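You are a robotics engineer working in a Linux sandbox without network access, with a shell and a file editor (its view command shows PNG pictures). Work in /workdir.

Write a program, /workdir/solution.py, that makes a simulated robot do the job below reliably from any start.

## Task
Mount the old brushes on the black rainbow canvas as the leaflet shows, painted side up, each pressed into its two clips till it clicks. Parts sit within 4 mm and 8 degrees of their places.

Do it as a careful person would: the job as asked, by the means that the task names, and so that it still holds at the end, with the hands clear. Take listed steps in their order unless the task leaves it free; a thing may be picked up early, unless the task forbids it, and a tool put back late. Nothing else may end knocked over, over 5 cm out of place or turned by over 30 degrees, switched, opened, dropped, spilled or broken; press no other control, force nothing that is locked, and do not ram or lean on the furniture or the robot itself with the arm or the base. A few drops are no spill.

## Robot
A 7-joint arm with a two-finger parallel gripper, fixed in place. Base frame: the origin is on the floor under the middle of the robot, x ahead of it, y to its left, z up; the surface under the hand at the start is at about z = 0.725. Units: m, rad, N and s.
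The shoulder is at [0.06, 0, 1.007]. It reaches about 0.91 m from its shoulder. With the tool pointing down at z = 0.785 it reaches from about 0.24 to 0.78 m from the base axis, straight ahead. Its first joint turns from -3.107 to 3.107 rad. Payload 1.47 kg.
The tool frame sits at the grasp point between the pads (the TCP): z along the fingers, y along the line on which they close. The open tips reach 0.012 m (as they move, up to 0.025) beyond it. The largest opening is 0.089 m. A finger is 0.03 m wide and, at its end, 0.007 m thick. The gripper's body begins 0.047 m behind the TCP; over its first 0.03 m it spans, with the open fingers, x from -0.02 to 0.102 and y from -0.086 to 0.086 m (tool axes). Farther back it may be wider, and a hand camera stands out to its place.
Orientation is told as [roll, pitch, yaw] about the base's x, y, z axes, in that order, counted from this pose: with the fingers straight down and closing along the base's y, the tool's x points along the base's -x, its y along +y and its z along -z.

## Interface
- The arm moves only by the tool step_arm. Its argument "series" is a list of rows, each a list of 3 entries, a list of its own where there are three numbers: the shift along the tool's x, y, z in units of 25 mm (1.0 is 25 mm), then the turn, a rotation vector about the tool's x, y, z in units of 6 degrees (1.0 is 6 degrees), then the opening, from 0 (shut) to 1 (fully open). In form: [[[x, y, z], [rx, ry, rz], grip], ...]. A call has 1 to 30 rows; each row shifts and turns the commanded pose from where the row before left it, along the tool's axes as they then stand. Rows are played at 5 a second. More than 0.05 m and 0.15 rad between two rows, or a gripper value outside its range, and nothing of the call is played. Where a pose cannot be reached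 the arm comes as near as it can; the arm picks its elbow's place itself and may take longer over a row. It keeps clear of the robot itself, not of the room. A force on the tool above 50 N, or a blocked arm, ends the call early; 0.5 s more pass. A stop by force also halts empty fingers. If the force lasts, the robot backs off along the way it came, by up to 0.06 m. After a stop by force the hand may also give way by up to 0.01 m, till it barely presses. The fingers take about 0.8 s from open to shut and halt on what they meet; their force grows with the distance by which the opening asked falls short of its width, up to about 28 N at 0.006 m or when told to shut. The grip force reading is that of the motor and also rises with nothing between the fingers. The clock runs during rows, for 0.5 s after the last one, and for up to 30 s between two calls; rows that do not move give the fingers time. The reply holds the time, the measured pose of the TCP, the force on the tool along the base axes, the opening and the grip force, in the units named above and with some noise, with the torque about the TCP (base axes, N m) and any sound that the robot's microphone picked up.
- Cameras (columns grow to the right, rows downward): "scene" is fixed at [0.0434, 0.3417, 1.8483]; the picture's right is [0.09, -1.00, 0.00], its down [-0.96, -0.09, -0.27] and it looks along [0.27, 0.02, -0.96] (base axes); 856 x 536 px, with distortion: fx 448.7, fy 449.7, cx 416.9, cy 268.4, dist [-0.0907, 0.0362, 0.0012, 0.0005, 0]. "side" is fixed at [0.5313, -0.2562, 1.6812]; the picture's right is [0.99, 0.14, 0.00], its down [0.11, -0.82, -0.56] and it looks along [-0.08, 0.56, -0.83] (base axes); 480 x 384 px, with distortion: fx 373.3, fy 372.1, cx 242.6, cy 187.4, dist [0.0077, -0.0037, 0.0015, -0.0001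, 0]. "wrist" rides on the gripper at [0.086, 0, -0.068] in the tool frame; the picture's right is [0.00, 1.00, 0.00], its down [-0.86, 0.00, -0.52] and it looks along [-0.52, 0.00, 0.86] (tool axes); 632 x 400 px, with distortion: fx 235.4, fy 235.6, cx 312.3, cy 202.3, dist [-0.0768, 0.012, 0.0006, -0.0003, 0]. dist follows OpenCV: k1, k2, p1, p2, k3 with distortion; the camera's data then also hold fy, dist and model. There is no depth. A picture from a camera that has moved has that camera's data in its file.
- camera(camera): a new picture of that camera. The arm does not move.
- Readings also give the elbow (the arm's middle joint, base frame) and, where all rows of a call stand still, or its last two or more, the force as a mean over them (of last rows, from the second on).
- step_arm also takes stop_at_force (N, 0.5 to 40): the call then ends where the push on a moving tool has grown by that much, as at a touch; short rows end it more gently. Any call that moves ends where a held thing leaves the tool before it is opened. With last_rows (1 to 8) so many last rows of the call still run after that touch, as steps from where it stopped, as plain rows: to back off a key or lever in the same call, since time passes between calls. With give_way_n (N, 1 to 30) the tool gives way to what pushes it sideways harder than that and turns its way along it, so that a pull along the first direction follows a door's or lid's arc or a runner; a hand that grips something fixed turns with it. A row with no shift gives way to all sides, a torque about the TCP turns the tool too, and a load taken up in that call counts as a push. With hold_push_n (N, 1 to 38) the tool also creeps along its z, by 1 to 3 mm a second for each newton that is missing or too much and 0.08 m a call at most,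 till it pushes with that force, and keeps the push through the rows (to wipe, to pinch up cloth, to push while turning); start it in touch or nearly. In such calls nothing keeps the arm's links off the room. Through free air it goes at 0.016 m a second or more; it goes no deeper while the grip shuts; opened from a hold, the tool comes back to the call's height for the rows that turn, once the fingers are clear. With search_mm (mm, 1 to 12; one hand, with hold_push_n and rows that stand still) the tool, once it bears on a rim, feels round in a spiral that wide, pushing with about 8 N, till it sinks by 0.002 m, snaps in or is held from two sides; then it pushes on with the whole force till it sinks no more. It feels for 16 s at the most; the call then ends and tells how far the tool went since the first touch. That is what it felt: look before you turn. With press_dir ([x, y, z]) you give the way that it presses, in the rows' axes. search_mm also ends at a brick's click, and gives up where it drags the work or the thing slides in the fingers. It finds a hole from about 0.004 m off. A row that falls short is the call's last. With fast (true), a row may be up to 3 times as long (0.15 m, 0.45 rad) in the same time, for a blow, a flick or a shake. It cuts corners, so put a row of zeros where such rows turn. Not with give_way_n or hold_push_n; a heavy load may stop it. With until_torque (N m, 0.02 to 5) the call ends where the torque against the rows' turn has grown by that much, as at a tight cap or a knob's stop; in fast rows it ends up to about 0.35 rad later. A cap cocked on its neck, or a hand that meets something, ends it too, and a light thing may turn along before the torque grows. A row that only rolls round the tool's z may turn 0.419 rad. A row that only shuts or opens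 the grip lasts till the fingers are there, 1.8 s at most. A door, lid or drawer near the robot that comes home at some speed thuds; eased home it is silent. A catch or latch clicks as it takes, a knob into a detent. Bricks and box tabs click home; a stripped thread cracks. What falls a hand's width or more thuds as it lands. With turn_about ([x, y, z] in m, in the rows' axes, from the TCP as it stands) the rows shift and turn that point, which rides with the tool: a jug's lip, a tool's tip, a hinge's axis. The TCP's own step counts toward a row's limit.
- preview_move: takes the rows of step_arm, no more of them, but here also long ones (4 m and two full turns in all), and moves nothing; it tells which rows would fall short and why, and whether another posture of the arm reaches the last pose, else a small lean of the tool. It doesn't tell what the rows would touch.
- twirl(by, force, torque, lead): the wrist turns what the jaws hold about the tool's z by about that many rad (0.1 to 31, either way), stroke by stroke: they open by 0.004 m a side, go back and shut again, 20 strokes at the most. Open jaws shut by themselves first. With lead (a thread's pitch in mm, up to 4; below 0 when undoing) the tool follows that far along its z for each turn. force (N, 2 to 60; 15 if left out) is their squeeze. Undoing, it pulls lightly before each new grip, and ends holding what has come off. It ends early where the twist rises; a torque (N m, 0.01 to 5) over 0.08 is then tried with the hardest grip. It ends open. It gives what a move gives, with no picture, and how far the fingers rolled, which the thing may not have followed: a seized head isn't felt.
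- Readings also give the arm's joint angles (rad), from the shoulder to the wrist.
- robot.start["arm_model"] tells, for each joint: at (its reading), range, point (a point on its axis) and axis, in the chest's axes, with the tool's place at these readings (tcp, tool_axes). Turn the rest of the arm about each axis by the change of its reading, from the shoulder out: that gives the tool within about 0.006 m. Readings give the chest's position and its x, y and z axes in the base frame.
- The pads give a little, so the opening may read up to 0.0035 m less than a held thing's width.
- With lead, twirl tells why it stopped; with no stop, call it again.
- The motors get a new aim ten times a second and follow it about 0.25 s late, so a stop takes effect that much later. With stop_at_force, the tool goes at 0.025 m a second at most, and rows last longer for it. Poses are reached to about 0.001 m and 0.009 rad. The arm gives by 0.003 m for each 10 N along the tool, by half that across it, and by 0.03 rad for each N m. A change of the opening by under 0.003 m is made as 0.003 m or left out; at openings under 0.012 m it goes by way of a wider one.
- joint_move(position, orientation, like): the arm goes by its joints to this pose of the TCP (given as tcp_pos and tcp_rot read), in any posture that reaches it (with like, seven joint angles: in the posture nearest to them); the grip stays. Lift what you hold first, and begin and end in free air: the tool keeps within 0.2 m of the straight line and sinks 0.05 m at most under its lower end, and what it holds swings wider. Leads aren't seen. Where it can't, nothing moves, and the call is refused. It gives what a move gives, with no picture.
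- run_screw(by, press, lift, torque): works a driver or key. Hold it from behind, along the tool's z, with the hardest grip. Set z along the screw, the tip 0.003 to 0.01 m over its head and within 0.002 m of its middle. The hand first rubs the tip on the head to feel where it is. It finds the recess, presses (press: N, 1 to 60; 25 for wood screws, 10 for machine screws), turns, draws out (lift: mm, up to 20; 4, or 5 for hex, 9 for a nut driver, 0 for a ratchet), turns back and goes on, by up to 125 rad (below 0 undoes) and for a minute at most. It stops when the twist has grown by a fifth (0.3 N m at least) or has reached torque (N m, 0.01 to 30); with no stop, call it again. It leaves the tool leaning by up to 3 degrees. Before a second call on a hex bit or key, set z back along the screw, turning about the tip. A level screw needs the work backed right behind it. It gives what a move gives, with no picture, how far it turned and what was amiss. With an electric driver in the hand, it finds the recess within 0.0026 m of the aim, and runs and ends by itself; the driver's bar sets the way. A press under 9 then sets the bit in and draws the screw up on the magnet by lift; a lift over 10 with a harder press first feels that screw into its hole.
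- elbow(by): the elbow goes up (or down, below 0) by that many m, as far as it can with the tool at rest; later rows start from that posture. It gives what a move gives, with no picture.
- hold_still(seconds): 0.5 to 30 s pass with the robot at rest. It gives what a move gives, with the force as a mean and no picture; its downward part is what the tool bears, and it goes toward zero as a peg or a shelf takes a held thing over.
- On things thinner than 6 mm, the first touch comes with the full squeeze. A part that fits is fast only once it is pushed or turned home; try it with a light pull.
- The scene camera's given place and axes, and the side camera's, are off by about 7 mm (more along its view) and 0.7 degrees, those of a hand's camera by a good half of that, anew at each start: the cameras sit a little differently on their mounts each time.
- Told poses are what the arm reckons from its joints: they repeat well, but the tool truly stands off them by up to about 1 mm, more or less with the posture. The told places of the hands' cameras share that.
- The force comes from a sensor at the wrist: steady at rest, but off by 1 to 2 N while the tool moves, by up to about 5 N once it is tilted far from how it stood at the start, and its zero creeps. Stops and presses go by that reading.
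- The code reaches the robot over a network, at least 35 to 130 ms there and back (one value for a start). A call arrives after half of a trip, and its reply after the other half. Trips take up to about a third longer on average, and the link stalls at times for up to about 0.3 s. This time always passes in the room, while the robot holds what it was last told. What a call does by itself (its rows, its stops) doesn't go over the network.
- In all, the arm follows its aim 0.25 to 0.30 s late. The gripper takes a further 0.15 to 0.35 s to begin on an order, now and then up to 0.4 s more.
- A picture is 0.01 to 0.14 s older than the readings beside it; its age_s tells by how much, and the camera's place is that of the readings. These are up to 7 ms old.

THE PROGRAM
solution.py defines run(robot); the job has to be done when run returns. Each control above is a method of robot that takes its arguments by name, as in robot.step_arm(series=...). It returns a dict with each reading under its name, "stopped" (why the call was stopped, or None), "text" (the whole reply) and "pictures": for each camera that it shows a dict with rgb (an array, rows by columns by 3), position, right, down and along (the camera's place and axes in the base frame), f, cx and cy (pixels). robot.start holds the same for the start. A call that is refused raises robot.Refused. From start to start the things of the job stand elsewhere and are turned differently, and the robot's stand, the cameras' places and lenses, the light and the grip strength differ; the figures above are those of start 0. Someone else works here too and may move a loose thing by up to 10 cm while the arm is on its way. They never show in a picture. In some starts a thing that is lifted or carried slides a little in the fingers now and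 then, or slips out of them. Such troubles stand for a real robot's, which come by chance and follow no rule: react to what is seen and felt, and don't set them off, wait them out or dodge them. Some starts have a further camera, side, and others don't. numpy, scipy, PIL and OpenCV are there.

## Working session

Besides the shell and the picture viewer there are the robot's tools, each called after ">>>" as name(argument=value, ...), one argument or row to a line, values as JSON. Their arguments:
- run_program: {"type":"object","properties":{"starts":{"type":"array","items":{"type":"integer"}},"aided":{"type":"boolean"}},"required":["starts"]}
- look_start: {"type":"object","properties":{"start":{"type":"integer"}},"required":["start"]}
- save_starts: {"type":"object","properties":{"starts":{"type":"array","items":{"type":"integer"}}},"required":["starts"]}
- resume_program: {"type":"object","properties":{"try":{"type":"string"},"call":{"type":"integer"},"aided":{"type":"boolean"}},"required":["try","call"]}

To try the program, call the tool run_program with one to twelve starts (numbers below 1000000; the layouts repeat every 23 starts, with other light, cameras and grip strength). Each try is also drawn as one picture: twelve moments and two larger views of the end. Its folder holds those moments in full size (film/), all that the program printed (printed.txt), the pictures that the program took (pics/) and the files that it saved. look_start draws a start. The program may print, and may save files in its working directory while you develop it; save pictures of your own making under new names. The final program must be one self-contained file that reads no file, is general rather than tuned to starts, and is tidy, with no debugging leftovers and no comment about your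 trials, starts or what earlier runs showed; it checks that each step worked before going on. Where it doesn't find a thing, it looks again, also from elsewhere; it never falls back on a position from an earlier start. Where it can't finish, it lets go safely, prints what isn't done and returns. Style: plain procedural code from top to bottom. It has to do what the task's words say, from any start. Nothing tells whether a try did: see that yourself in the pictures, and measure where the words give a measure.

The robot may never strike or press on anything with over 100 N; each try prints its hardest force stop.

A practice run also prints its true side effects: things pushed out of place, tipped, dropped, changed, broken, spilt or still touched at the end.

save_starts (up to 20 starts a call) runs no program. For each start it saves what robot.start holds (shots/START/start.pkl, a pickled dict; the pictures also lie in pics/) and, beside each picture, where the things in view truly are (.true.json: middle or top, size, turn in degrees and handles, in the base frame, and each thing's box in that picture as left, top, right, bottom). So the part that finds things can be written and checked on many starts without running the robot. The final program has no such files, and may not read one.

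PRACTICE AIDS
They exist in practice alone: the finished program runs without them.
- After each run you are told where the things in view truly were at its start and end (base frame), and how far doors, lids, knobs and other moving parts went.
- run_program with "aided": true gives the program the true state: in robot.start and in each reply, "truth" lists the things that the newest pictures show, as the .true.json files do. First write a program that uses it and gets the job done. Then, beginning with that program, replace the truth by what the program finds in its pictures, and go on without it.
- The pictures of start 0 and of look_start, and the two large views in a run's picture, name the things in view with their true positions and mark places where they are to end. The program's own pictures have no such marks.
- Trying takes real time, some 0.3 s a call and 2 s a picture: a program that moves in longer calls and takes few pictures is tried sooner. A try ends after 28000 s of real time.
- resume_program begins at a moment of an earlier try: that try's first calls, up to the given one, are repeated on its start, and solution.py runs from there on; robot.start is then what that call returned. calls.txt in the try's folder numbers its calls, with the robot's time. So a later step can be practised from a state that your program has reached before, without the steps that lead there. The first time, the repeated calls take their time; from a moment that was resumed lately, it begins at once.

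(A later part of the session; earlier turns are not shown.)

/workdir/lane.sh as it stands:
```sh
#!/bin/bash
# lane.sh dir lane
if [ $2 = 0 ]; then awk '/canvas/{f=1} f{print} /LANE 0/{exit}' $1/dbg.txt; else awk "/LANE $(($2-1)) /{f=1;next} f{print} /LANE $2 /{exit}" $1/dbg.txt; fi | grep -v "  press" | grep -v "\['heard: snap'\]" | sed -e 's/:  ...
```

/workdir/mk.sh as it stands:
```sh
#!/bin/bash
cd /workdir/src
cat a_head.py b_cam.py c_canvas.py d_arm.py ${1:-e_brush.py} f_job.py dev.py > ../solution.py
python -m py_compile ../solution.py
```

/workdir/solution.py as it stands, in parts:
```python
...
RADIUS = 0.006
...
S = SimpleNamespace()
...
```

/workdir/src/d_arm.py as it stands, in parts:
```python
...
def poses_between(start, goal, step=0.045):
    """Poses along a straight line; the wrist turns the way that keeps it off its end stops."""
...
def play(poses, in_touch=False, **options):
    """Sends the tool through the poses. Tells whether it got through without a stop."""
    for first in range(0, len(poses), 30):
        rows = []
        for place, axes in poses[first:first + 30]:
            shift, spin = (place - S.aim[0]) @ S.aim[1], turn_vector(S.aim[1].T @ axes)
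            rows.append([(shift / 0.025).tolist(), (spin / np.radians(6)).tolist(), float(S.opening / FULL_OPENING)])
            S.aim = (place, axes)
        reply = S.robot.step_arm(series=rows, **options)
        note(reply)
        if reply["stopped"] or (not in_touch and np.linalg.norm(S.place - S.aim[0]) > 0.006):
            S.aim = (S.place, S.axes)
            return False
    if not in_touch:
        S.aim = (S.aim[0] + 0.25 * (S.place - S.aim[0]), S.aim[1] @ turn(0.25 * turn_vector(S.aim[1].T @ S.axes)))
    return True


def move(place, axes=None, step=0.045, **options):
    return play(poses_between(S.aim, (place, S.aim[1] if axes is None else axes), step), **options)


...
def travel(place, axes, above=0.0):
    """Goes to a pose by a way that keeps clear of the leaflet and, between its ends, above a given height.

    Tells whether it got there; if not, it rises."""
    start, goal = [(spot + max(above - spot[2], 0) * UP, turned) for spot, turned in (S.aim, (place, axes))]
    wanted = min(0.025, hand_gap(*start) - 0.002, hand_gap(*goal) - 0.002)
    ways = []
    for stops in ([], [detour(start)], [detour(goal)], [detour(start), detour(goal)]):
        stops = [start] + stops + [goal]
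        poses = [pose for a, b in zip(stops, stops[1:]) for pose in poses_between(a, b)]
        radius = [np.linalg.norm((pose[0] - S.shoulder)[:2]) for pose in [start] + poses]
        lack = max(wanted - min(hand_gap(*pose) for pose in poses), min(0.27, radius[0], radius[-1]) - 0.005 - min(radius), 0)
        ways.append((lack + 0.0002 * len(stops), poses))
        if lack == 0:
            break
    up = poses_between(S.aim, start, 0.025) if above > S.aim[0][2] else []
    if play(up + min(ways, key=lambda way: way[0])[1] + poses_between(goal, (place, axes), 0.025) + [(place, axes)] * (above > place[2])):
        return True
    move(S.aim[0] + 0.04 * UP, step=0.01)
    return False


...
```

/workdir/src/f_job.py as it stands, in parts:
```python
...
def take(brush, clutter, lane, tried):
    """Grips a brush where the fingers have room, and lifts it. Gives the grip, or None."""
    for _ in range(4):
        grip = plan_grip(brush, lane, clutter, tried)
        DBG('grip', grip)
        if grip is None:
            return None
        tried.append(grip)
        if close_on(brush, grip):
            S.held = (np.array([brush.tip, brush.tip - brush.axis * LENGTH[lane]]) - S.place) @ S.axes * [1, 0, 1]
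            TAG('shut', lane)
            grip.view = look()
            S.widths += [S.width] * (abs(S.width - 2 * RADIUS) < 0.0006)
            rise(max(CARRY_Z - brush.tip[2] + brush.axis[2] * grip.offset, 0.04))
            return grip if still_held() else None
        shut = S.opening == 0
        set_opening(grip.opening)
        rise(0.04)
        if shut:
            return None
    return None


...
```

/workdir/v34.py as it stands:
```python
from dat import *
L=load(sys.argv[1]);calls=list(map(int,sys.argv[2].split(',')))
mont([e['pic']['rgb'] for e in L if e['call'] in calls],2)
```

>>> run_program(
  starts=[24,30,33,41,37,38,44,45],
  aided=true,
)

```text
start 24: the program ran to its end; ended at 12 s after 5 calls; force stops 0; side effects: none; picture: runs/018_start24/film.png
truly, at the start (base frame, m): black rainbow canvas middle [0.439, -0.074, 0.744], turned -91.0 degrees; flat green brush middle [0.255, 0.123, 0.731], turned -4.0 degrees; pointed green brush middle [0.446, 0.278, 0.749], turned 3.0 degrees; flat yellow brush middle [0.308, 0.272, 0.749], turned 3.0 degrees; pointed yellow brush middle [0.401, -0.431, 0.749], turned -173.0 degrees; pointed orange brush middle [0.657, -0.441, 0.74], turned -130.0 degrees; flat orange brush middle [0.538, 0.287, 0.749], turned 3.0 degrees; flat red brush middle [0.597, 0.312, 0.749], turned 18.0 degrees; pointed red brush middle [0.4, 0.274, 0.749], turned 3.0 degrees; flat pink brush middle [0.538, -0.418, 0.749], turned -173.0 degrees; pointed pink brush middle [0.309, -0.442, 0.749], turned -173.0 degrees; pointed purple brush middle [0.276, -0.41, 0.731], turned -175.0 degrees; flat purple brush middle [0.447, -0.432, 0.749], turned -173.0 degrees; pointed blue brush middle [0.67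, 0.262, 0.731], turned 173.0 degrees; flat blue brush middle [0.355, -0.441, 0.749], turned -173.0 degrees; brush picture leaflet middle [0.693, -0.093, 0.858], turned -90.0 degrees
truly, at the end (base frame, m): black rainbow canvas middle [0.439, -0.074, 0.744], turned -91.0 degrees; flat green brush middle [0.255, 0.123, 0.731], turned -4.0 degrees; pointed green brush middle [0.446, 0.278, 0.749], turned 3.0 degrees; flat yellow brush middle [0.308, 0.272, 0.749], turned 3.0 degrees; pointed yellow brush middle [0.401, -0.431, 0.749], turned -173.0 degrees; pointed orange brush middle [0.657, -0.441, 0.74], turned -130.0 degrees; flat orange brush middle [0.538, 0.287, 0.749], turned 3.0 degrees; flat red brush middle [0.597, 0.312, 0.749], turned 18.0 degrees; pointed red brush middle [0.4, 0.274, 0.749], turned 3.0 degrees; flat pink brush middle [0.538, -0.418, 0.749], turned -173.0 degrees; pointed pink brush middle [0.309, -0.442, 0.749], turned -173.0 degrees; pointed purple brush middle [0.276, -0.41, 0.731], turned -175.0 degrees; flat purple brush middle [0.447, -0.432, 0.749], turned -173.0 degrees; pointed blue brush middle [0.67, 0.262, 0.731], turned 173.0 degrees; flat blue brush middle [0.355, -0.441, 0.749], turned -173.0 degrees; brush picture leaflet middle [0.693, -0.093, 0.858], turned -90.0 degrees
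Traceback (most recent call last):
  File "solution.py", line 1435, in run
    try: _run(Rec(robot))
         ~~~~^^^^^^^^^^^^
  File "solution.py", line 1376, in run
    find_canvas()
    ~~~~~~~~~~~^^
  File "solution.py", line 883, in find_canvas
    overview = look_from(*OVERVIEW)
  File "solution.py", line 496, in look_from
    travel(place + share * (middle - place), axes)
    ~~~~~~^^^^^^^^^^^^^^^^^^^^^^^^^^^^^^^^^^^^^^^^
  File "solution.py", line 435, in travel
    if play(up + min(ways, key=lambda way: way[0])[1] + poses_between(goal, (place, axes), 0.025) + [(place, axes)] * (above > place[2])):
                                                                                                    ~~~~~~~~~~~~~~~~^~~~~~~~~~~~~~~~~~~~
TypeError: can't multiply sequence by non-int of type 'numpy.bool'

start 30: the program ran to its end; ended at 9 s after 4 calls; force stops 0; side effects: none; picture: runs/018_start30/film.png
truly, at the start (base frame, m): black rainbow canvas middle [0.423, 0.035, 0.744], turned -97.0 degrees; flat green brush middle [0.261, 0.39, 0.731], turned 2.0 degrees; pointed green brush middle [0.44, 0.365, 0.749], turned 0.0 degrees; flat yellow brush middle [0.302, 0.366, 0.749], turned 0.0 degrees; pointed yellow brush middle [0.387, -0.291, 0.749], turned 175.0 degrees; pointed orange brush middle [0.561, -0.351, 0.748], turned -176.0 degrees; flat orange brush middle [0.641, 0.406, 0.731], turned -171.0 degrees; flat red brush middle [0.485, 0.433, 0.743], turned -172.0 degrees; pointed red brush middle [0.36, 0.461, 0.74], turned 168.0 degrees; flat pink brush middle [0.621, -0.323, 0.731], turned 180.0 degrees; pointed pink brush middle [0.283, -0.314, 0.748], turned 14.0 degrees; pointed purple brush middle [0.478, -0.312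, 0.749], turned 175.0 degrees; flat purple brush middle [0.433, -0.301, 0.749], turned 175.0 degrees; pointed blue brush middle [0.578, 0.369, 0.749], turned 0.0 degrees; flat blue brush middle [0.341, -0.291, 0.749], turned 175.0 degrees; brush rest middle [0.432, -0.307, 0.735], turned -95.0 degrees
truly, at the end (base frame, m): black rainbow canvas middle [0.423, 0.035, 0.744], turned -97.0 degrees; flat green brush middle [0.261, 0.39, 0.731], turned 2.0 degrees; pointed green brush middle [0.44, 0.365, 0.749], turned 0.0 degrees; flat yellow brush middle [0.302, 0.366, 0.749], turned 0.0 degrees; pointed yellow brush middle [0.387, -0.291, 0.749], turned 175.0 degrees; pointed orange brush middle [0.561, -0.351, 0.748], turned -176.0 degrees; flat orange brush middle [0.641, 0.406, 0.731], turned -171.0 degrees; flat red brush middle [0.485, 0.433, 0.743], turned -172.0 degrees; pointed red brush middle [0.36, 0.461, 0.74], turned 168.0 degrees; flat pink brush middle [0.621, -0.323, 0.731], turned 180.0 degrees; pointed pink brush middle [0.283, -0.314, 0.748], turned 14.0 degrees; pointed purple brush middle [0.478, -0.312, 0.749], turned 175.0 degrees; flat purple brush middle [0.433, -0.301, 0.749], turned 175.0 degrees; pointed blue brush middle [0.578, 0.369, 0.749], turned 0.0 degrees; flat blue brush middle [0.341, -0.291, 0.749], turned 175.0 degrees; brush rest middle [0.432, -0.307, 0.735], turned -95.0 degrees
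Traceback (most recent call last):
  File "solution.py", line 1435, in run
    try: _run(Rec(robot))
         ~~~~^^^^^^^^^^^^
  File "solution.py", line 1376, in run
    find_canvas()
    ~~~~~~~~~~~^^
  File "solution.py", line 883, in find_canvas
    overview = look_from(*OVERVIEW)
  File "solution.py", line 496, in look_from
    travel(place + share * (middle - place), axes)
    ~~~~~~^^^^^^^^^^^^^^^^^^^^^^^^^^^^^^^^^^^^^^^^
  File "solution.py", line 435, in travel
    if play(up + min(ways, key=lambda way: way[0])[1] + poses_between(goal, (place, axes), 0.025) + [(place, axes)] * (above > place[2])):
                                                                                                    ~~~~~~~~~~~~~~~~^~~~~~~~~~~~~~~~~~~~
TypeError: can't multiply sequence by non-int of type 'numpy.bool'

start 33: the program ran to its end; ended at 11 s after 5 calls; force stops 0; side effects: none; picture: runs/018_start33/film.png
truly, at the start (base frame, m): black rainbow canvas middle [0.39, 0.297, 0.744], turned -42.0 degrees; flat green brush middle [0.08, 0.467, 0.749], turned 65.0 degrees; pointed green brush middle [0.123, 0.548, 0.749], turned 65.0 degrees; flat yellow brush middle [0.063, 0.423, 0.749], turned 65.0 degrees; pointed yellow brush middle [0.786, 0.083, 0.74], turned 45.0 degrees; pointed orange brush middle [0.801, 0.204, 0.731], turned 67.0 degrees; flat orange brush middle [0.159, 0.633, 0.749], turned 65.0 degrees; flat red brush middle [0.142, 0.59, 0.749], turned 65.0 degrees; pointed red brush middle [0.105, 0.505, 0.749], turned 65.0 degrees; flat pink brush middle [0.691, 0.124, 0.749], turned -134.0 degrees; pointed pink brush middle [0.529, -0.04, 0.749], turned -134.0 degrees; pointed purple brush middle [0.667, 0.083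, 0.749], turned -134.0 degrees; flat purple brush middle [0.423, 0.007, 0.731], turned -139.0 degrees; pointed blue brush middle [0.288, 0.654, 0.731], turned -133.0 degrees; flat blue brush middle [0.564, -0.01, 0.749], turned -134.0 degrees; brush rest middle [0.634, 0.051, 0.735], turned -44.0 degrees
truly, at the end (base frame, m): black rainbow canvas middle [0.39, 0.297, 0.744], turned -42.0 degrees; flat green brush middle [0.08, 0.467, 0.749], turned 65.0 degrees; pointed green brush middle [0.123, 0.548, 0.749], turned 65.0 degrees; flat yellow brush middle [0.063, 0.423, 0.749], turned 65.0 degrees; pointed yellow brush middle [0.786, 0.083, 0.74], turned 45.0 degrees; pointed orange brush middle [0.801, 0.204, 0.731], turned 67.0 degrees; flat orange brush middle [0.159, 0.633, 0.749], turned 65.0 degrees; flat red brush middle [0.142, 0.59, 0.749], turned 65.0 degrees; pointed red brush middle [0.105, 0.505, 0.749], turned 65.0 degrees; flat pink brush middle [0.691, 0.124, 0.749], turned -134.0 degrees; pointed pink brush middle [0.529, -0.04, 0.749], turned -134.0 degrees; pointed purple brush middle [0.667, 0.083, 0.749], turned -134.0 degrees; flat purple brush middle [0.423, 0.007, 0.731], turned -139.0 degrees; pointed blue brush middle [0.288, 0.654, 0.731], turned -133.0 degrees; flat blue brush middle [0.564, -0.01, 0.749], turned -134.0 degrees; brush rest middle [0.634, 0.051, 0.735], turned -44.0 degrees
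Traceback (most recent call last):
  File "solution.py", line 1435, in run
    try: _run(Rec(robot))
         ~~~~^^^^^^^^^^^^
  File "solution.py", line 1376, in run
    find_canvas()
    ~~~~~~~~~~~^^
  File "solution.py", line 883, in find_canvas
    overview = look_from(*OVERVIEW)
  File "solution.py", line 496, in look_from
    travel(place + share * (middle - place), axes)
    ~~~~~~^^^^^^^^^^^^^^^^^^^^^^^^^^^^^^^^^^^^^^^^
  File "solution.py", line 435, in travel
    if play(up + min(ways, key=lambda way: way[0])[1] + poses_between(goal, (place, axes), 0.025) + [(place, axes)] * (above > place[2])):
                                                                                                    ~~~~~~~~~~~~~~~~^~~~~~~~~~~~~~~~~~~~
TypeError: can't multiply sequence by non-int of type 'numpy.bool'

start 41: the program ran to its end; ended at 9 s after 4 calls; force stops 0; side effects: none; picture: runs/018_start41/film.png
truly, at the start (base frame, m): black rainbow canvas middle [0.443, 0.133, 0.744], turned -87.0 degrees; flat green brush middle [0.399, 0.518, 0.743], turned 11.0 degrees; pointed green brush middle [0.459, 0.465, 0.749], turned 8.0 degrees; flat yellow brush middle [0.305, 0.489, 0.747], turned 15.0 degrees; pointed yellow brush middle [0.255, -0.028, 0.731], turned 175.0 degrees; pointed orange brush middle [0.67, -0.193, 0.735], turned 77.0 degrees; flat orange brush middle [0.55, 0.48, 0.749], turned 8.0 degrees; flat red brush middle [0.505, 0.472, 0.749], turned 8.0 degrees; pointed red brush middle [0.252, 0.263, 0.731], turned 8.0 degrees; flat pink brush middle [0.648, -0.283, 0.739], turned -122.0 degrees; pointed pink brush middle [0.322, -0.196, 0.749], turned 177.0 degrees; pointed purple brush middle [0.504, -0.22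, 0.749], turned 177.0 degrees; flat purple brush middle [0.418, -0.214, 0.749], turned 0.0 degrees; pointed blue brush middle [0.674, 0.53, 0.731], turned 73.0 degrees; flat blue brush middle [0.367, -0.203, 0.749], turned 177.0 degrees; brush rest middle [0.459, -0.216, 0.735], turned -93.0 degrees
truly, at the end (base frame, m): black rainbow canvas middle [0.443, 0.133, 0.744], turned -87.0 degrees; flat green brush middle [0.399, 0.518, 0.743], turned 11.0 degrees; pointed green brush middle [0.459, 0.465, 0.749], turned 8.0 degrees; flat yellow brush middle [0.305, 0.489, 0.747], turned 15.0 degrees; pointed yellow brush middle [0.255, -0.028, 0.731], turned 175.0 degrees; pointed orange brush middle [0.67, -0.193, 0.735], turned 77.0 degrees; flat orange brush middle [0.55, 0.48, 0.749], turned 8.0 degrees; flat red brush middle [0.505, 0.472, 0.749], turned 8.0 degrees; pointed red brush middle [0.252, 0.263, 0.731], turned 8.0 degrees; flat pink brush middle [0.648, -0.283, 0.739], turned -122.0 degrees; pointed pink brush middle [0.322, -0.196, 0.749], turned 177.0 degrees; pointed purple brush middle [0.504, -0.22, 0.749], turned 177.0 degrees; flat purple brush middle [0.418, -0.214, 0.749], turned 0.0 degrees; pointed blue brush middle [0.674, 0.53, 0.731], turned 73.0 degrees; flat blue brush middle [0.367, -0.203, 0.749], turned 177.0 degrees; brush rest middle [0.459, -0.216, 0.735], turned -93.0 degrees
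Traceback (most recent call last):
  File "solution.py", line 1435, in run
    try: _run(Rec(robot))
         ~~~~^^^^^^^^^^^^
  File "solution.py", line 1376, in run
    find_canvas()
    ~~~~~~~~~~~^^
  File "solution.py", line 883, in find_canvas
    overview = look_from(*OVERVIEW)
  File "solution.py", line 496, in look_from
    travel(place + share * (middle - place), axes)
    ~~~~~~^^^^^^^^^^^^^^^^^^^^^^^^^^^^^^^^^^^^^^^^
  File "solution.py", line 435, in travel
    if play(up + min(ways, key=lambda way: way[0])[1] + poses_between(goal, (place, axes), 0.025) + [(place, axes)] * (above > place[2])):
                                                                                                    ~~~~~~~~~~~~~~~~^~~~~~~~~~~~~~~~~~~~
TypeError: can't multiply sequence by non-int of type 'numpy.bool'

start 37: the program ran to its end; ended at 12 s after 5 calls; force stops 0; side effects: none; picture: runs/018_start37/film.png
truly, at the start (base frame, m): black rainbow canvas middle [0.491, -0.015, 0.744], turned -90.0 degrees; flat green brush middle [0.306, 0.037, 0.731], turned 4.0 degrees; pointed green brush middle [0.509, 0.355, 0.749], turned -15.0 degrees; flat yellow brush middle [0.385, 0.423, 0.749], turned 0.0 degrees; pointed yellow brush middle [0.449, -0.421, 0.742], turned -5.0 degrees; pointed orange brush middle [0.619, -0.423, 0.742], turned 175.0 degrees; flat orange brush middle [0.599, 0.335, 0.749], turned -15.0 degrees; flat red brush middle [0.553, 0.344, 0.749], turned -15.0 degrees; pointed red brush middle [0.474, 0.457, 0.741], turned -16.0 degrees; flat pink brush middle [0.579, -0.34, 0.749], turned -180.0 degrees; pointed pink brush middle [0.349, -0.338, 0.749], turned -180.0 degrees; pointed purple brush middle [0.509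, -0.345, 0.749], turned -7.0 degrees; flat purple brush middle [0.726, -0.343, 0.731], turned -157.0 degrees; pointed blue brush middle [0.683, 0.304, 0.731], turned -29.0 degrees; flat blue brush middle [0.395, -0.342, 0.749], turned -180.0 degrees; brush picture leaflet middle [0.76, -0.016, 0.858], turned -88.0 degrees
truly, at the end (base frame, m): black rainbow canvas middle [0.491, -0.015, 0.744], turned -90.0 degrees; flat green brush middle [0.306, 0.037, 0.731], turned 4.0 degrees; pointed green brush middle [0.509, 0.355, 0.749], turned -15.0 degrees; flat yellow brush middle [0.385, 0.423, 0.749], turned 0.0 degrees; pointed yellow brush middle [0.449, -0.421, 0.742], turned -5.0 degrees; pointed orange brush middle [0.619, -0.423, 0.742], turned 175.0 degrees; flat orange brush middle [0.599, 0.335, 0.749], turned -15.0 degrees; flat red brush middle [0.553, 0.344, 0.749], turned -15.0 degrees; pointed red brush middle [0.474, 0.457, 0.741], turned -16.0 degrees; flat pink brush middle [0.579, -0.34, 0.749], turned -180.0 degrees; pointed pink brush middle [0.349, -0.338, 0.749], turned -180.0 degrees; pointed purple brush middle [0.509, -0.345, 0.749], turned -7.0 degrees; flat purple brush middle [0.726, -0.343, 0.731], turned -157.0 degrees; pointed blue brush middle [0.683, 0.304, 0.731], turned -29.0 degrees; flat blue brush middle [0.395, -0.342, 0.749], turned -180.0 degrees; brush picture leaflet middle [0.76, -0.016, 0.858], turned -88.0 degrees
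Traceback (most recent call last):
  File "solution.py", line 1435, in run
    try: _run(Rec(robot))
         ~~~~^^^^^^^^^^^^
  File "solution.py", line 1376, in run
    find_canvas()
    ~~~~~~~~~~~^^
  File "solution.py", line 883, in find_canvas
    overview = look_from(*OVERVIEW)
  File "solution.py", line 496, in look_from
    travel(place + share * (middle - place), axes)
    ~~~~~~^^^^^^^^^^^^^^^^^^^^^^^^^^^^^^^^^^^^^^^^
  File "solution.py", line 435, in travel
    if play(up + min(ways, key=lambda way: way[0])[1] + poses_between(goal, (place, axes), 0.025) + [(place, axes)] * (above > place[2])):
                                                                                                    ~~~~~~~~~~~~~~~~^~~~~~~~~~~~~~~~~~~~
TypeError: can't multiply sequence by non-int of type 'numpy.bool'

start 38: the program ran to its end; ended at 10 s after 5 calls; force stops 0; side effects: none; picture: runs/018_start38/film.png
truly, at the start (base frame, m): black rainbow canvas middle [0.37, 0.338, 0.744], turned -46.0 degrees; flat green brush middle [0.035, 0.515, 0.749], turned 51.0 degrees; pointed green brush middle [0.24, 0.731, 0.731], turned 30.0 degrees; flat yellow brush middle [0.008, 0.477, 0.749], turned 51.0 degrees; pointed yellow brush middle [0.563, 0.089, 0.749], turned -135.0 degrees; pointed orange brush middle [0.763, 0.281, 0.734], turned -33.0 degrees; flat orange brush middle [0.152, 0.656, 0.749], turned 51.0 degrees; flat red brush middle [0.125, 0.619, 0.749], turned 51.0 degrees; pointed red brush middle [0.069, 0.546, 0.749], turned 51.0 degrees; flat pink brush middle [0.783, 0.187, 0.731], turned 132.0 degrees; pointed pink brush middle [0.498, 0.024, 0.749], turned -135.0 degrees; pointed purple brush middle [0.638, 0.144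, 0.749], turned -135.0 degrees; flat purple brush middle [0.6, 0.117, 0.749], turned -135.0 degrees; pointed blue brush middle [0.181, 0.692, 0.749], turned 51.0 degrees; flat blue brush middle [0.533, 0.054, 0.749], turned -135.0 degrees; brush rest middle [0.093, 0.586, 0.735], turned -39.0 degrees
truly, at the end (base frame, m): black rainbow canvas middle [0.37, 0.338, 0.744], turned -46.0 degrees; flat green brush middle [0.035, 0.515, 0.749], turned 51.0 degrees; pointed green brush middle [0.24, 0.731, 0.731], turned 30.0 degrees; flat yellow brush middle [0.008, 0.477, 0.749], turned 51.0 degrees; pointed yellow brush middle [0.563, 0.089, 0.749], turned -135.0 degrees; pointed orange brush middle [0.763, 0.281, 0.734], turned -33.0 degrees; flat orange brush middle [0.152, 0.656, 0.749], turned 51.0 degrees; flat red brush middle [0.125, 0.619, 0.749], turned 51.0 degrees; pointed red brush middle [0.069, 0.546, 0.749], turned 51.0 degrees; flat pink brush middle [0.783, 0.187, 0.731], turned 132.0 degrees; pointed pink brush middle [0.498, 0.024, 0.749], turned -135.0 degrees; pointed purple brush middle [0.638, 0.144, 0.749], turned -135.0 degrees; flat purple brush middle [0.6, 0.117, 0.749], turned -135.0 degrees; pointed blue brush middle [0.181, 0.692, 0.749], turned 51.0 degrees; flat blue brush middle [0.533, 0.054, 0.749], turned -135.0 degrees
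Traceback (most recent call last):
  File "solution.py", line 1435, in run
    try: _run(Rec(robot))
         ~~~~^^^^^^^^^^^^
  File "solution.py", line 1376, in run
    find_canvas()
    ~~~~~~~~~~~^^
  File "solution.py", line 883, in find_canvas
    overview = look_from(*OVERVIEW)
  File "solution.py", line 496, in look_from
    travel(place + share * (middle - place), axes)
    ~~~~~~^^^^^^^^^^^^^^^^^^^^^^^^^^^^^^^^^^^^^^^^
  File "solution.py", line 435, in travel
    if play(up + min(ways, key=lambda way: way[0])[1] + poses_between(goal, (place, axes), 0.025) + [(place, axes)] * (above > place[2])):
                                                                                                    ~~~~~~~~~~~~~~~~^~~~~~~~~~~~~~~~~~~~
TypeError: can't multiply sequence by non-int of type 'numpy.bool'

start 44: the program ran to its end; ended at 13 s after 5 calls; force stops 0; side effects: none; picture: runs/018_start44/film.png
truly, at the start (base frame, m): black rainbow canvas middle [0.443, 0.043, 0.744], turned -89.0 degrees; flat green brush middle [0.348, 0.377, 0.749], turned 4.0 degrees; pointed green brush middle [0.44, 0.379, 0.749], turned 4.0 degrees; flat yellow brush middle [0.302, 0.37, 0.749], turned 4.0 degrees; pointed yellow brush middle [0.392, -0.381, 0.742], turned 175.0 degrees; pointed orange brush middle [0.582, -0.303, 0.749], turned 179.0 degrees; flat orange brush middle [0.678, 0.376, 0.731], turned -30.0 degrees; flat red brush middle [0.502, 0.482, 0.739], turned 6.0 degrees; pointed red brush middle [0.396, 0.401, 0.749], turned 11.0 degrees; flat pink brush middle [0.673, -0.285, 0.731], turned 153.0 degrees; pointed pink brush middle [0.26, -0.315, 0.731], turned -3.0 degrees; pointed purple brush middle [0.529, -0.3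, 0.75], turned 3.0 degrees; flat purple brush middle [0.444, -0.302, 0.749], turned 179.0 degrees; pointed blue brush middle [0.577, 0.393, 0.749], turned 4.0 degrees; flat blue brush middle [0.352, -0.299, 0.749], turned 179.0 degrees; brush picture leaflet middle [0.699, 0.033, 0.858], turned -93.0 degrees
truly, at the end (base frame, m): black rainbow canvas middle [0.443, 0.043, 0.744], turned -89.0 degrees; flat green brush middle [0.348, 0.377, 0.749], turned 4.0 degrees; pointed green brush middle [0.44, 0.379, 0.749], turned 4.0 degrees; flat yellow brush middle [0.302, 0.37, 0.749], turned 4.0 degrees; pointed yellow brush middle [0.392, -0.381, 0.742], turned 175.0 degrees; pointed orange brush middle [0.582, -0.303, 0.749], turned 179.0 degrees; flat orange brush middle [0.678, 0.376, 0.731], turned -30.0 degrees; flat red brush middle [0.502, 0.482, 0.739], turned 6.0 degrees; pointed red brush middle [0.396, 0.401, 0.749], turned 11.0 degrees; flat pink brush middle [0.673, -0.285, 0.731], turned 153.0 degrees; pointed pink brush middle [0.26, -0.315, 0.731], turned -3.0 degrees; pointed purple brush middle [0.529, -0.3, 0.75], turned 3.0 degrees; flat purple brush middle [0.444, -0.302, 0.749], turned 179.0 degrees; pointed blue brush middle [0.577, 0.393, 0.749], turned 4.0 degrees; flat blue brush middle [0.352, -0.299, 0.749], turned 179.0 degrees; brush picture leaflet middle [0.699, 0.033, 0.858], turned -93.0 degrees
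Traceback (most recent call last):
  File "solution.py", line 1435, in run
    try: _run(Rec(robot))
         ~~~~^^^^^^^^^^^^
  File "solution.py", line 1376, in run
    find_canvas()
    ~~~~~~~~~~~^^
  File "solution.py", line 883, in find_canvas
    overview = look_from(*OVERVIEW)
  File "solution.py", line 496, in look_from
    travel(place + share * (middle - place), axes)
    ~~~~~~^^^^^^^^^^^^^^^^^^^^^^^^^^^^^^^^^^^^^^^^
  File "solution.py", line 435, in travel
    if play(up + min(ways, key=lambda way: way[0])[1] + poses_between(goal, (place, axes), 0.025) + [(place, axes)] * (above > place[2])):
                                                                                                    ~~~~~~~~~~~~~~~~^~~~~~~~~~~~~~~~~~~~
TypeError: can't multiply sequence by non-int of type 'numpy.bool'

start 45: the program ran to its end; ended at 11 s after 5 calls; force stops 0; side effects: none; picture: runs/018_start45/film.png
truly, at the start (base frame, m): black rainbow canvas middle [0.435, 0.035, 0.744], turned -90.0 degrees; flat green brush middle [0.339, 0.438, 0.747], turned -162.0 degrees; pointed green brush middle [0.448, 0.409, 0.749], turned 7.0 degrees; flat yellow brush middle [0.26, 0.349, 0.731], turned 2.0 degrees; pointed yellow brush middle [0.409, -0.286, 0.749], turned -174.0 degrees; pointed orange brush middle [0.586, -0.223, 0.743], turned 3.0 degrees; flat orange brush middle [0.582, 0.453, 0.749], turned 9.0 degrees; flat red brush middle [0.494, 0.416, 0.749], turned 7.0 degrees; pointed red brush middle [0.403, 0.402, 0.749], turned 7.0 degrees; flat pink brush middle [0.532, -0.292, 0.749], turned 180.0 degrees; pointed pink brush middle [0.302, -0.288, 0.749], turned 180.0 degrees; pointed purple brush middle [0.486, -0.302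, 0.749], turned 180.0 degrees; flat purple brush middle [0.639, -0.323, 0.731], turned -8.0 degrees; pointed blue brush middle [0.655, 0.364, 0.731], turned -169.0 degrees; flat blue brush middle [0.263, -0.352, 0.731], turned 178.0 degrees; brush picture leaflet middle [0.719, 0.035, 0.858], turned -90.0 degrees
truly, at the end (base frame, m): black rainbow canvas middle [0.435, 0.035, 0.744], turned -90.0 degrees; flat green brush middle [0.339, 0.438, 0.747], turned -162.0 degrees; pointed green brush middle [0.448, 0.409, 0.749], turned 7.0 degrees; flat yellow brush middle [0.26, 0.349, 0.731], turned 2.0 degrees; pointed yellow brush middle [0.409, -0.286, 0.749], turned -174.0 degrees; pointed orange brush middle [0.586, -0.223, 0.743], turned 3.0 degrees; flat orange brush middle [0.582, 0.453, 0.749], turned 9.0 degrees; flat red brush middle [0.494, 0.416, 0.749], turned 7.0 degrees; pointed red brush middle [0.403, 0.402, 0.749], turned 7.0 degrees; flat pink brush middle [0.532, -0.292, 0.749], turned 180.0 degrees; pointed pink brush middle [0.302, -0.288, 0.749], turned 180.0 degrees; pointed purple brush middle [0.486, -0.302, 0.749], turned 180.0 degrees; flat purple brush middle [0.639, -0.323, 0.731], turned -8.0 degrees; pointed blue brush middle [0.655, 0.364, 0.731], turned -169.0 degrees; flat blue brush middle [0.263, -0.352, 0.731], turned 178.0 degrees; brush picture leaflet middle [0.719, 0.035, 0.858], turned -90.0 degrees
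Traceback (most recent call last):
  File "solution.py", line 1435, in run
    try: _run(Rec(robot))
         ~~~~^^^^^^^^^^^^
  File "solution.py", line 1376, in run
    find_canvas()
    ~~~~~~~~~~~^^
  File "solution.py", line 883, in find_canvas
    overview = look_from(*OVERVIEW)
  File "solution.py", line 496, in look_from
    travel(place + share * (middle - place), axes)
    ~~~~~~^^^^^^^^^^^^^^^^^^^^^^^^^^^^^^^^^^^^^^^^
  File "solution.py", line 435, in travel
    if play(up + min(ways, key=lambda way: way[0])[1] + poses_between(goal, (place, axes), 0.025) + [(place, axes)] * (above > place[2])):
                                                                                                    ~~~~~~~~~~~~~~~~^~~~~~~~~~~~~~~~~~~~
TypeError: can't multiply sequence by non-int of type 'numpy.bool'
```

```bash
cd /workdir && python - <<'E'
import re
p='src/d_arm.py';s=open(p).read()
old=s[s.index("    up = poses_between(S.aim, start, 0.025) if above"):s.index("        return True\n    move(S.aim[0] + 0.04")]
new='''    up = poses_between(S.aim, start, 0.025) if above > S.aim[0][2] else []
    down = poses_between(goal, (place, axes), 0.025) if above > place[2] else []
    if play(up + min(ways, key=lambda way: way[0])[1] + down + [(place, axes)]):
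'''
s=s.replace(old,new);open(p,'w').write(s)
p='src/f_job.py';s=open(p).read()
s=s.replace("""            S.widths += [S.width] * (abs(S.width - 2 * RADIUS) < 0.0006)
""","""            if abs(S.width - 2 * RADIUS) < 0.0006:
                S.widths.append(S.width)
""")
open(p,'w').write(s)
E
grep -n "def travel" -A22 src_017/d_arm.py | tail -12; ./mk.sh; grep -n "\] \* (" solution.py
```

```text
144-        if lack == 0:
145-            break
146-    if play(min(ways, key=lambda way: way[0])[1] + [goal]):
147-        return True
148-    move(S.aim[0] + 0.04 * UP, step=0.01)
149-    return False
150-
151-
152-def straighten_arm():
153-    """Swings the elbow back over the hand, which must stand high in free air."""
154-    joints = plain_joints(*S.aim)
155-    if joints is not None and abs(S.joints[2]) > 0.3:
520:        off = tint - pale - along[..., None] * (full - pale)
672:    rays = line + np.linspace(0.1, 0.9, 9)[:, None, None] * (eye(view)[0] - line)
```

>>> run_program(
  starts=[41,33],
  aided=true,
)

```text
start 41: the program ran to its end; ended at 742 s after 471 calls; force stops 0; side effects: none; picture: runs/019_start41/film.png
truly, at the start (base frame, m): black rainbow canvas middle [0.443, 0.133, 0.744], turned -87.0 degrees; flat green brush middle [0.399, 0.518, 0.743], turned 11.0 degrees; pointed green brush middle [0.459, 0.465, 0.749], turned 8.0 degrees; flat yellow brush middle [0.305, 0.489, 0.747], turned 15.0 degrees; pointed yellow brush middle [0.255, -0.028, 0.731], turned 175.0 degrees; pointed orange brush middle [0.67, -0.193, 0.735], turned 77.0 degrees; flat orange brush middle [0.55, 0.48, 0.749], turned 8.0 degrees; flat red brush middle [0.505, 0.472, 0.749], turned 8.0 degrees; pointed red brush middle [0.252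, 0.263, 0.731], turned 8.0 degrees; flat pink brush middle [0.648, -0.283, 0.739], turned -122.0 degrees; pointed pink brush middle [0.322, -0.196, 0.749], turned 177.0 degrees; pointed purple brush middle [0.504, -0.22, 0.749], turned 177.0 degrees; flat purple brush middle [0.418, -0.214, 0.749], turned 0.0 degrees; pointed blue brush middle [0.674, 0.53, 0.731], turned 73.0 degrees; flat blue brush middle [0.367, -0.203, 0.749], turned 177.0 degrees; brush rest middle [0.459, -0.216, 0.735], turned -93.0 degrees
truly, at the end (base frame, m): black rainbow canvas middle [0.444, 0.14, 0.744], turned -87.0 degrees; flat green brush middle [0.434, 0.316, 0.757], turned -86.0 degrees; pointed green brush middle [0.432, 0.288, 0.757], turned -87.0 degrees; flat yellow brush middle [0.432, 0.261, 0.757], turned -86.0 degrees; pointed yellow brush middle [0.422, 0.234, 0.757], turned -87.0 degrees; pointed orange brush middle [0.43, 0.207, 0.757], turned -86.0 degrees; flat orange brush middle [0.435, 0.18, 0.757], turned -87.0 degrees; flat red brush middle [0.443, 0.154, 0.757], turned -86.0 degrees; pointed red brush middle [0.44, 0.127, 0.757], turned -87.0 degrees; flat pink brush middle [0.435, 0.099, 0.757], turned -87.0 degrees; pointed pink brush middle [0.437, 0.072, 0.757], turned -87.0 degrees; pointed purple brush middle [0.454, 0.046, 0.757], turned -86.0 degrees; flat purple brush middle [0.445, 0.019, 0.757], turned -87.0 degrees; pointed blue brush middle [0.452, -0.008, 0.757], turned -87.0 degrees; flat blue brush middle [0.445, -0.036, 0.757], turned -87.0 degrees; brush picture leaflet middle [0.701, 0.092, 0.858], turned -90.0 degrees

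start 33: the program ran to its end; ended at 883 s after 478 calls; force stops 0; side effects: none; picture: runs/019_start33/film.png
truly, at the start (base frame, m): black rainbow canvas middle [0.39, 0.297, 0.744], turned -42.0 degrees; flat green brush middle [0.08, 0.467, 0.749], turned 65.0 degrees; pointed green brush middle [0.123, 0.548, 0.749], turned 65.0 degrees; flat yellow brush middle [0.063, 0.423, 0.749], turned 65.0 degrees; pointed yellow brush middle [0.786, 0.083, 0.74], turned 45.0 degrees; pointed orange brush middle [0.801, 0.204, 0.731], turned 67.0 degrees; flat orange brush middle [0.159, 0.633, 0.749], turned 65.0 degrees; flat red brush middle [0.142, 0.59, 0.749], turned 65.0 degrees; pointed red brush middle [0.105, 0.505, 0.749], turned 65.0 degrees; flat pink brush middle [0.691, 0.124, 0.749], turned -134.0 degrees; pointed pink brush middle [0.529, -0.04, 0.749], turned -134.0 degrees; pointed purple brush middle [0.667, 0.083, 0.749], turned -134.0 degrees; flat purple brush middle [0.423, 0.007, 0.731], turned -139.0 degrees; pointed blue brush middle [0.288, 0.654, 0.731], turned -133.0 degrees; flat blue brush middle [0.564, -0.01, 0.749], turned -134.0 degrees; brush rest middle [0.634, 0.051, 0.735], turned -44.0 degrees
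truly, at the end (base frame, m): black rainbow canvas middle [0.39, 0.299, 0.744], turned -42.0 degrees; flat green brush middle [0.259, 0.416, 0.757], turned -42.0 degrees; pointed green brush middle [0.277, 0.395, 0.757], turned -42.0 degrees; flat yellow brush middle [0.297, 0.376, 0.757], turned -42.0 degrees; pointed yellow brush middle [0.309, 0.35, 0.757], turned -41.0 degrees; pointed orange brush middle [0.333, 0.336, 0.757], turned -42.0 degrees; flat orange brush middle [0.355, 0.321, 0.757], turned -42.0 degrees; flat red brush middle [0.38, 0.308, 0.757], turned -41.0 degrees; pointed red brush middle [0.397, 0.286, 0.757], turned -42.0 degrees; flat pink brush middle [0.413, 0.264, 0.757], turned -41.0 degrees; pointed pink brush middle [0.433, 0.246, 0.758], turned -42.0 degrees; pointed purple brush middle [0.405, 0.315, 0.768], turned -43.0 degrees; flat purple brush middle [0.423, 0.007, 0.731], turned -139.0 degrees; pointed blue brush middle [0.288, 0.654, 0.731], turned -133.0 degrees; flat blue brush middle [0.564, -0.01, 0.749], turned -134.0 degrees; brush picture leaflet middle [0.589, 0.498, 0.858], turned -45.0 degrees
Stopped: The lane can't be reached with the brush.
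Not done: the pointed pink brush is not in its clips.
Not done: the pointed purple brush is not in its clips.
Not done: the flat purple brush is not in its clips.
Not done: the pointed blue brush is not in its clips.
Not done: the flat blue brush is not in its clips.
```

```bash
cd /workdir && ./lane.sh runs/019_start33 9 | head -90; echo ....; awk '/LANE 9 /{f=1} f' runs/019_start33/dbg.txt | grep -v "  press" | cut -c1-170 | head -60
```

```text
[346 583] side 0.674 -0.040 -0.048 err [ 0.4  1.2 -1.4] z0.747 p0.0 t0
[348 589] hover 0.613 -0.068 err [-0.6  0.   0. ] z0.749 p0.0 t0 0.617
[348 589] grip (offset=(0.028), aside=0, opening=0.021, blocked=(0.108), cost=(12.0), pitch=(0.0), roll=(0.0))
[350 594] down short 0.2 low 19.617 err [-0.077  0.287 -0.2  ] [-0.3  0.1 -1.3] [ 0.571  0.63  -0.771  2.009  0.635  0.757  0.18 ]
[351 595] shut 0.011 [-0.3  0.1 -1.1] [-0.149  0.356 -0.2  ]
[352 595]   truth in hand shut [ 0.607 -0.266  0.001] 0
[355 600]   truth in hand carry [ 0.594 -0.277  0.301] 8
[355 600] track [0.057 0.274 0.556] 0.727 0.937
[355 600]   likeness 0.624 263
[355 600]   slid [  0.   0. -10.] 0.631
[358 605] laid 0 [-0.051 -0.149 -0.001] [ 0.1  0.1 -1.1] 0.011 [ 1.103  0.457 -0.499  2.101  0.351  0.66  -0.473]
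[362 609]   truth in lane [-0.081  0.436  1.   ] 0.0 1
[364 612]   truth in lane [-0.081  0.436  1.   ] 0.0 1
[364 612] track [-0.061 -0.19  -1.545] 0.866 0.951
[364 612] inspect -10.0 -0.5 0.888 0.010
[366 614] track [-0.126  0.03   1.705] 1.0 1.0
[378 632] leaflet [ 0.014  0.188 -0.743] 0.869 cast [-0.007 -0.044] [0.02  0.142]
[378 632] loose 4:0.29/0.21 5:0.67/-0.10 5:0.49/0.11 6:0.91/-0.19 6:0.74/0.25 6:0.28/-0.05
[380 652] side 0.577 0.073 0.207 err [ 165.1 -162.7  -21.8] z0.736 p0.5 t1
[382 656] track [-0.339  0.07   0.456] 0.928 1.0
[394 676] leaflet [ 0.013  0.188 -0.743] 0.889 cast [-0.007 -0.044] [0.027 0.148]
[394 676] loose 5:0.68/-0.12 5:0.51/0.11 5:0.32/0.04 6:0.92/-0.18 6:0.78/0.28 6:0.29/-0.05
[396 696] track [ 0.225  0.101 -0.537] 1.0 1.0
[408 716] leaflet [ 0.014  0.188 -0.743] 0.902 cast [-0.003 -0.044] [0.045 0.158]
[408 716] loose 1:0.35/-0.05 4:0.30/0.02 5:0.67/-0.11 5:0.57/0.19 5:0.30/0.02 6:0.92/-0.19 6:0.79/0.31 6:0.29/-0.04
[410 734] side 0.332 0.000 0.017 err [-4.8 -5.4 -2.6] z0.755 p1.2 t1
[412 740] hover 0.325 -0.044 err [-6.8 -6.1  0.3] z0.758 p0.3 t1 0.623
[414 747] track [ 0.12  -0.143  0.472] 1.0 0.986
[426 766] leaflet [ 0.013  0.188 -0.743] 0.862 cast [-0.005 -0.042] [0.008 0.13 ]
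[426 766] loose 2:0.48/-0.04 4:0.35/-0.01 5:0.61/-0.09 5:0.46/0.10 6:0.94/-0.18 6:0.76/0.17
[428 785] side 0.423 -0.038 -0.013 err [  8.5 -12.4  13. ] z0.771 p-1.2 t1
[430 787] hover 0.315 0.044 err [23.9 -8.8  8.4] z0.766 p0.6 t1 -0.897
[430 787] grip (offset=(0.079), aside=0, opening=0.017, blocked=(0.445), cost=(3.0), pitch=(0.0), roll=(0.0))
[432 796] down short 0.284 low 52.904 err [-0.397 -0.15  -0.285] [ 0.2 -0.1 -0.6] [-0.03   0.126  0.583  2.471 -0.103  0.508 -0.209]
[433 798] shut 0.0 [ 0.4 -0.3 -0.6] [-0.469 -0.225 -0.189]
[437 802] track [-0.319  0.156  0.067] 0.928 1.0
[449 823] leaflet [ 0.013  0.188 -0.743] 0.901 cast [-0.005 -0.043] [0.008 0.131]
[449 823] loose 4:0.29/0.19 5:0.69/-0.12 5:0.50/0.09 6:0.92/-0.19 6:0.77/0.27 6:0.29/-0.06
[449 823] LANE 9 False
....
[449 823] LANE 9 False
[451 840] side 0.6116 -0.0314 -0.1159 err [-1.4  1.5 -3.4] z0.7456 p-0.0 t0
[453 843] hover 0.6178 -0.1594 err [-1.2 -0.2  0. ] z0.7490 p0.0 t0 0.9586
[453 843] grip (offset=(0.15935), aside=0, opening=0.021, blocked=(0.03986897111887989), cost=(14.0), pitch=(0.0), roll=(0.0))
[455 847] down short 0.0 low 19.3829 err [0.574 0.235 0.   ] [ 0.5 -0.1 -0.7] [ 0.012  0.639  0.227  1.765 -0.202  0.764  1.114]
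[456 848] shut 0.0119 [ 0.3  0.1 -0.9] [0.571 0.376 0.1  ]
[457 848]   truth in hand shut [ 1.167 -0.623  0.006] 0
[460 854]   truth in hand carry [ 1.438 -0.448  0.482] 8
[460 854] track [ 0.3    0.167 -0.582] 0.6364 0.8932
[462 856]   truth in hand carry [ 0.881 -0.61  -0.578] 13
[462 856] track [-0.1    0.066 -0.739] 0.8571 0.9073
[464 858]   truth in hand carry [ 1.315 -0.056  0.384] 8
[464 858] track [ 0.301 -0.234  1.247] 0.6364 0.9029
[466 860]   truth in hand carry [ 0.484 -0.315 -0.631] 13
[466 860] track [-0.155  0.085 -0.005] 0.7857 0.9007
[468 862]   truth in hand carry [ 1.323  0.391 -0.229] 8
[468 862] track [ 0.547  0.124 -0.078] 0.6364 0.9126
[470 865]   truth in hand carry [ 1.067  0.088 -0.351] 13
[470 865] track [ 0.163 -0.175  0.292] 0.8571 0.894
[472 867]   truth in hand carry [ 1.494  0.013 -0.344] 8
[472 867] track [ 0.636 -0.039 -0.164] 0.6364 0.8738
[474 869]   truth in hand carry [ 1.375 -0.149 -0.585] 12
[474 869] track [ 0.022 -0.231  0.424] 0.8571 0.8675
[476 880]   > step_arm stopped in row 20: the force on the tool changed by as much as was ask ["stopped in row 20: the force on the tool changed by as much as was asked; 
[478 883] cpu 161.7013 pictures 153
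```

```bash
cd /workdir && python v34.py runs/019_start33 362,364,460,462 && cat v43.py; for d in runs/019_*; do echo $d; grep " track " $d/dbg.txt | awk '{print $(NF-1)}' | sort -n | head -12 | tr '\n' ' '; echo; done; for d in runs/017_* runs/019_*; do echo -n "$d speckle: "; grep " inspect " $d/dbg.txt | awk '{print $NF}' | sort -n | head -4 | tr '\n' ' '; echo -n " match: ";  grep " inspect " $d/dbg.txt | awk '{print $(NF-1)}' | sort -n | head -4 | tr '\n' ' '; echo; done
```

```text
from dat import *
def pegs(view,canvas):
    ring=np.arange(8)*np.pi/4
    du,dv=np.append(0.001*np.cos(ring),0.0045*np.cos(ring)),np.append(0.001*np.sin(ring),0.0045*np.sin(ring))
    rgb,seen=sample(view,on_canvas(LANE_U[:,None]+du,PEG_V[:,None]+dv,PEG_HEIGHT,canvas))
    light=np.log(rgb.min(-1)+10);seen=seen.all(1)
    return (np.percentile(light[:,:8],75,axis=1)-np.median(light[:,8:],1))[seen]
for d in sys.argv[1:]:
    L=load(d);R={}
    for i,e in enumerate(L[:-1]):
        if e['tag'][0] in('lane','carry','end') and (i%3==0 or e['tag'][0]=='end'):
            nx=L[i+1] if e['tag'][0]!='lane' or L[i+1]['tag'][0]!='lane' else L[i+2]
            c=nx['canvas'];a=pegs(e['view'],c)
            sh=[(pegs(e['view'],np.append(on_canvas(0.027*k,0,canvas=c)[:2],c[2]))>0.2).mean() for k in(-5,-4,-3,-2,-1,1,2,3,4,5)]
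            R.setdefault(e['tag'][0],[]).append([(a>0.2).mean(),np.nanmax(sh),np.median(a),len(a)])
    print(d[5:],*[f'{k}: true min {np.min(r,0)[0]:.2f} alias max {np.max(r,0)[1]:.2f} med {np.min(r,0)[2]:.2f} n {np.min(r,0)[3]:.0f};' for k,r in sorted(R.items())])
    e=[e for e in L if e['tag'][0]=='end']
    if e:
        out=[]
        for x,c in((e[-1],e[-1]['canvas']),(L[1],L[10]['canvas'])):
            S.canvas=c;r=[]
            for lane in range(14):
                u,v=np.meshgrid(LANE_U[lane]+np.array([-0.003,0,0.003]),np.linspace(CLIP_V[lane]-CLIP_GAP,PEG_V[lane]-0.045,30))
                black=np.median(sample(x['view'],on_canvas(u,0*v+0.121))[0].max(-1))
                r.append(np.median(sample(x['view'],on_canvas(u,v,SEAT_HEIGHT))[0].max(-1).min(1))/black)
            out.append(r)
        print('   full min %.2f empty max %.2f'%(min(out[0]),max(out[1])))
runs/019_start33
0.6364 0.6364 0.6364 0.6364 0.7273 0.7857 0.7857 0.8 0.8125 0.8333 0.8333 0.8462 
runs/019_start41
0.8182 0.8333 0.8462 0.8571 0.8571 0.8571 0.8667 0.8824 0.8889 0.8889 0.9091 0.9167 
runs/017_start20 speckle: 0.0181 0.0441 0.0448 0.0462  match: 0.9348 0.9349 0.9463 0.9486 
runs/017_start23 speckle: 0.0298 0.0317 0.0317 0.037  match: 0.946 0.9474 0.9481 0.9489 
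runs/017_start24 speckle: 0.0198 0.0246 0.0257 0.027  match: 0.9229 0.9349 0.9471 0.9545 
runs/017_start26 speckle: 0.0344 0.0375 0.0457 0.0487  match: 0.9412 0.9471 0.95 0.9506 
runs/017_start27 speckle: 0.016 0.0261 0.0267 0.0287  match: 0.918 0.9285 0.9498 0.9581 
runs/017_start28 speckle: 0.0356 0.039 0.0408 0.0453  match: 0.9418 0.9456 0.948 0.9497 
runs/017_start29 speckle: 0.0273 0.0301 0.0322 0.0399  match: 0.9434 0.9468 0.9472 0.9501 
runs/017_start30 speckle: 0.0111 0.0766 0.0807 0.0869  match: 0.7808 0.9496 0.9639 0.9726 
runs/017_start31 speckle: 0.0343 0.0357 0.038 0.0439  match: 0.928 0.953 0.9539 0.9571 
runs/017_start32 speckle: 0.0278 0.0299 0.0306 0.0311  match: 0.943 0.9463 0.9488 0.9497 
runs/017_start33 speckle: 0.0465 0.0505 0.0512 0.0551  match: 0.9499 0.9509 0.9519 0.9528 
runs/017_start41 speckle: 0.0101 0.0204 0.026 0.0293  match: 0.6329 0.7483 0.9133 0.925 
runs/019_start33 speckle: 0.0108 0.0192 0.0237 0.0327  match: 0.8887 0.9227 0.9432 0.9456 
runs/019_start41 speckle: 0.024 0.024 0.0286 0.0301  match: 0.9118 0.9421 0.9456 0.9468 
```

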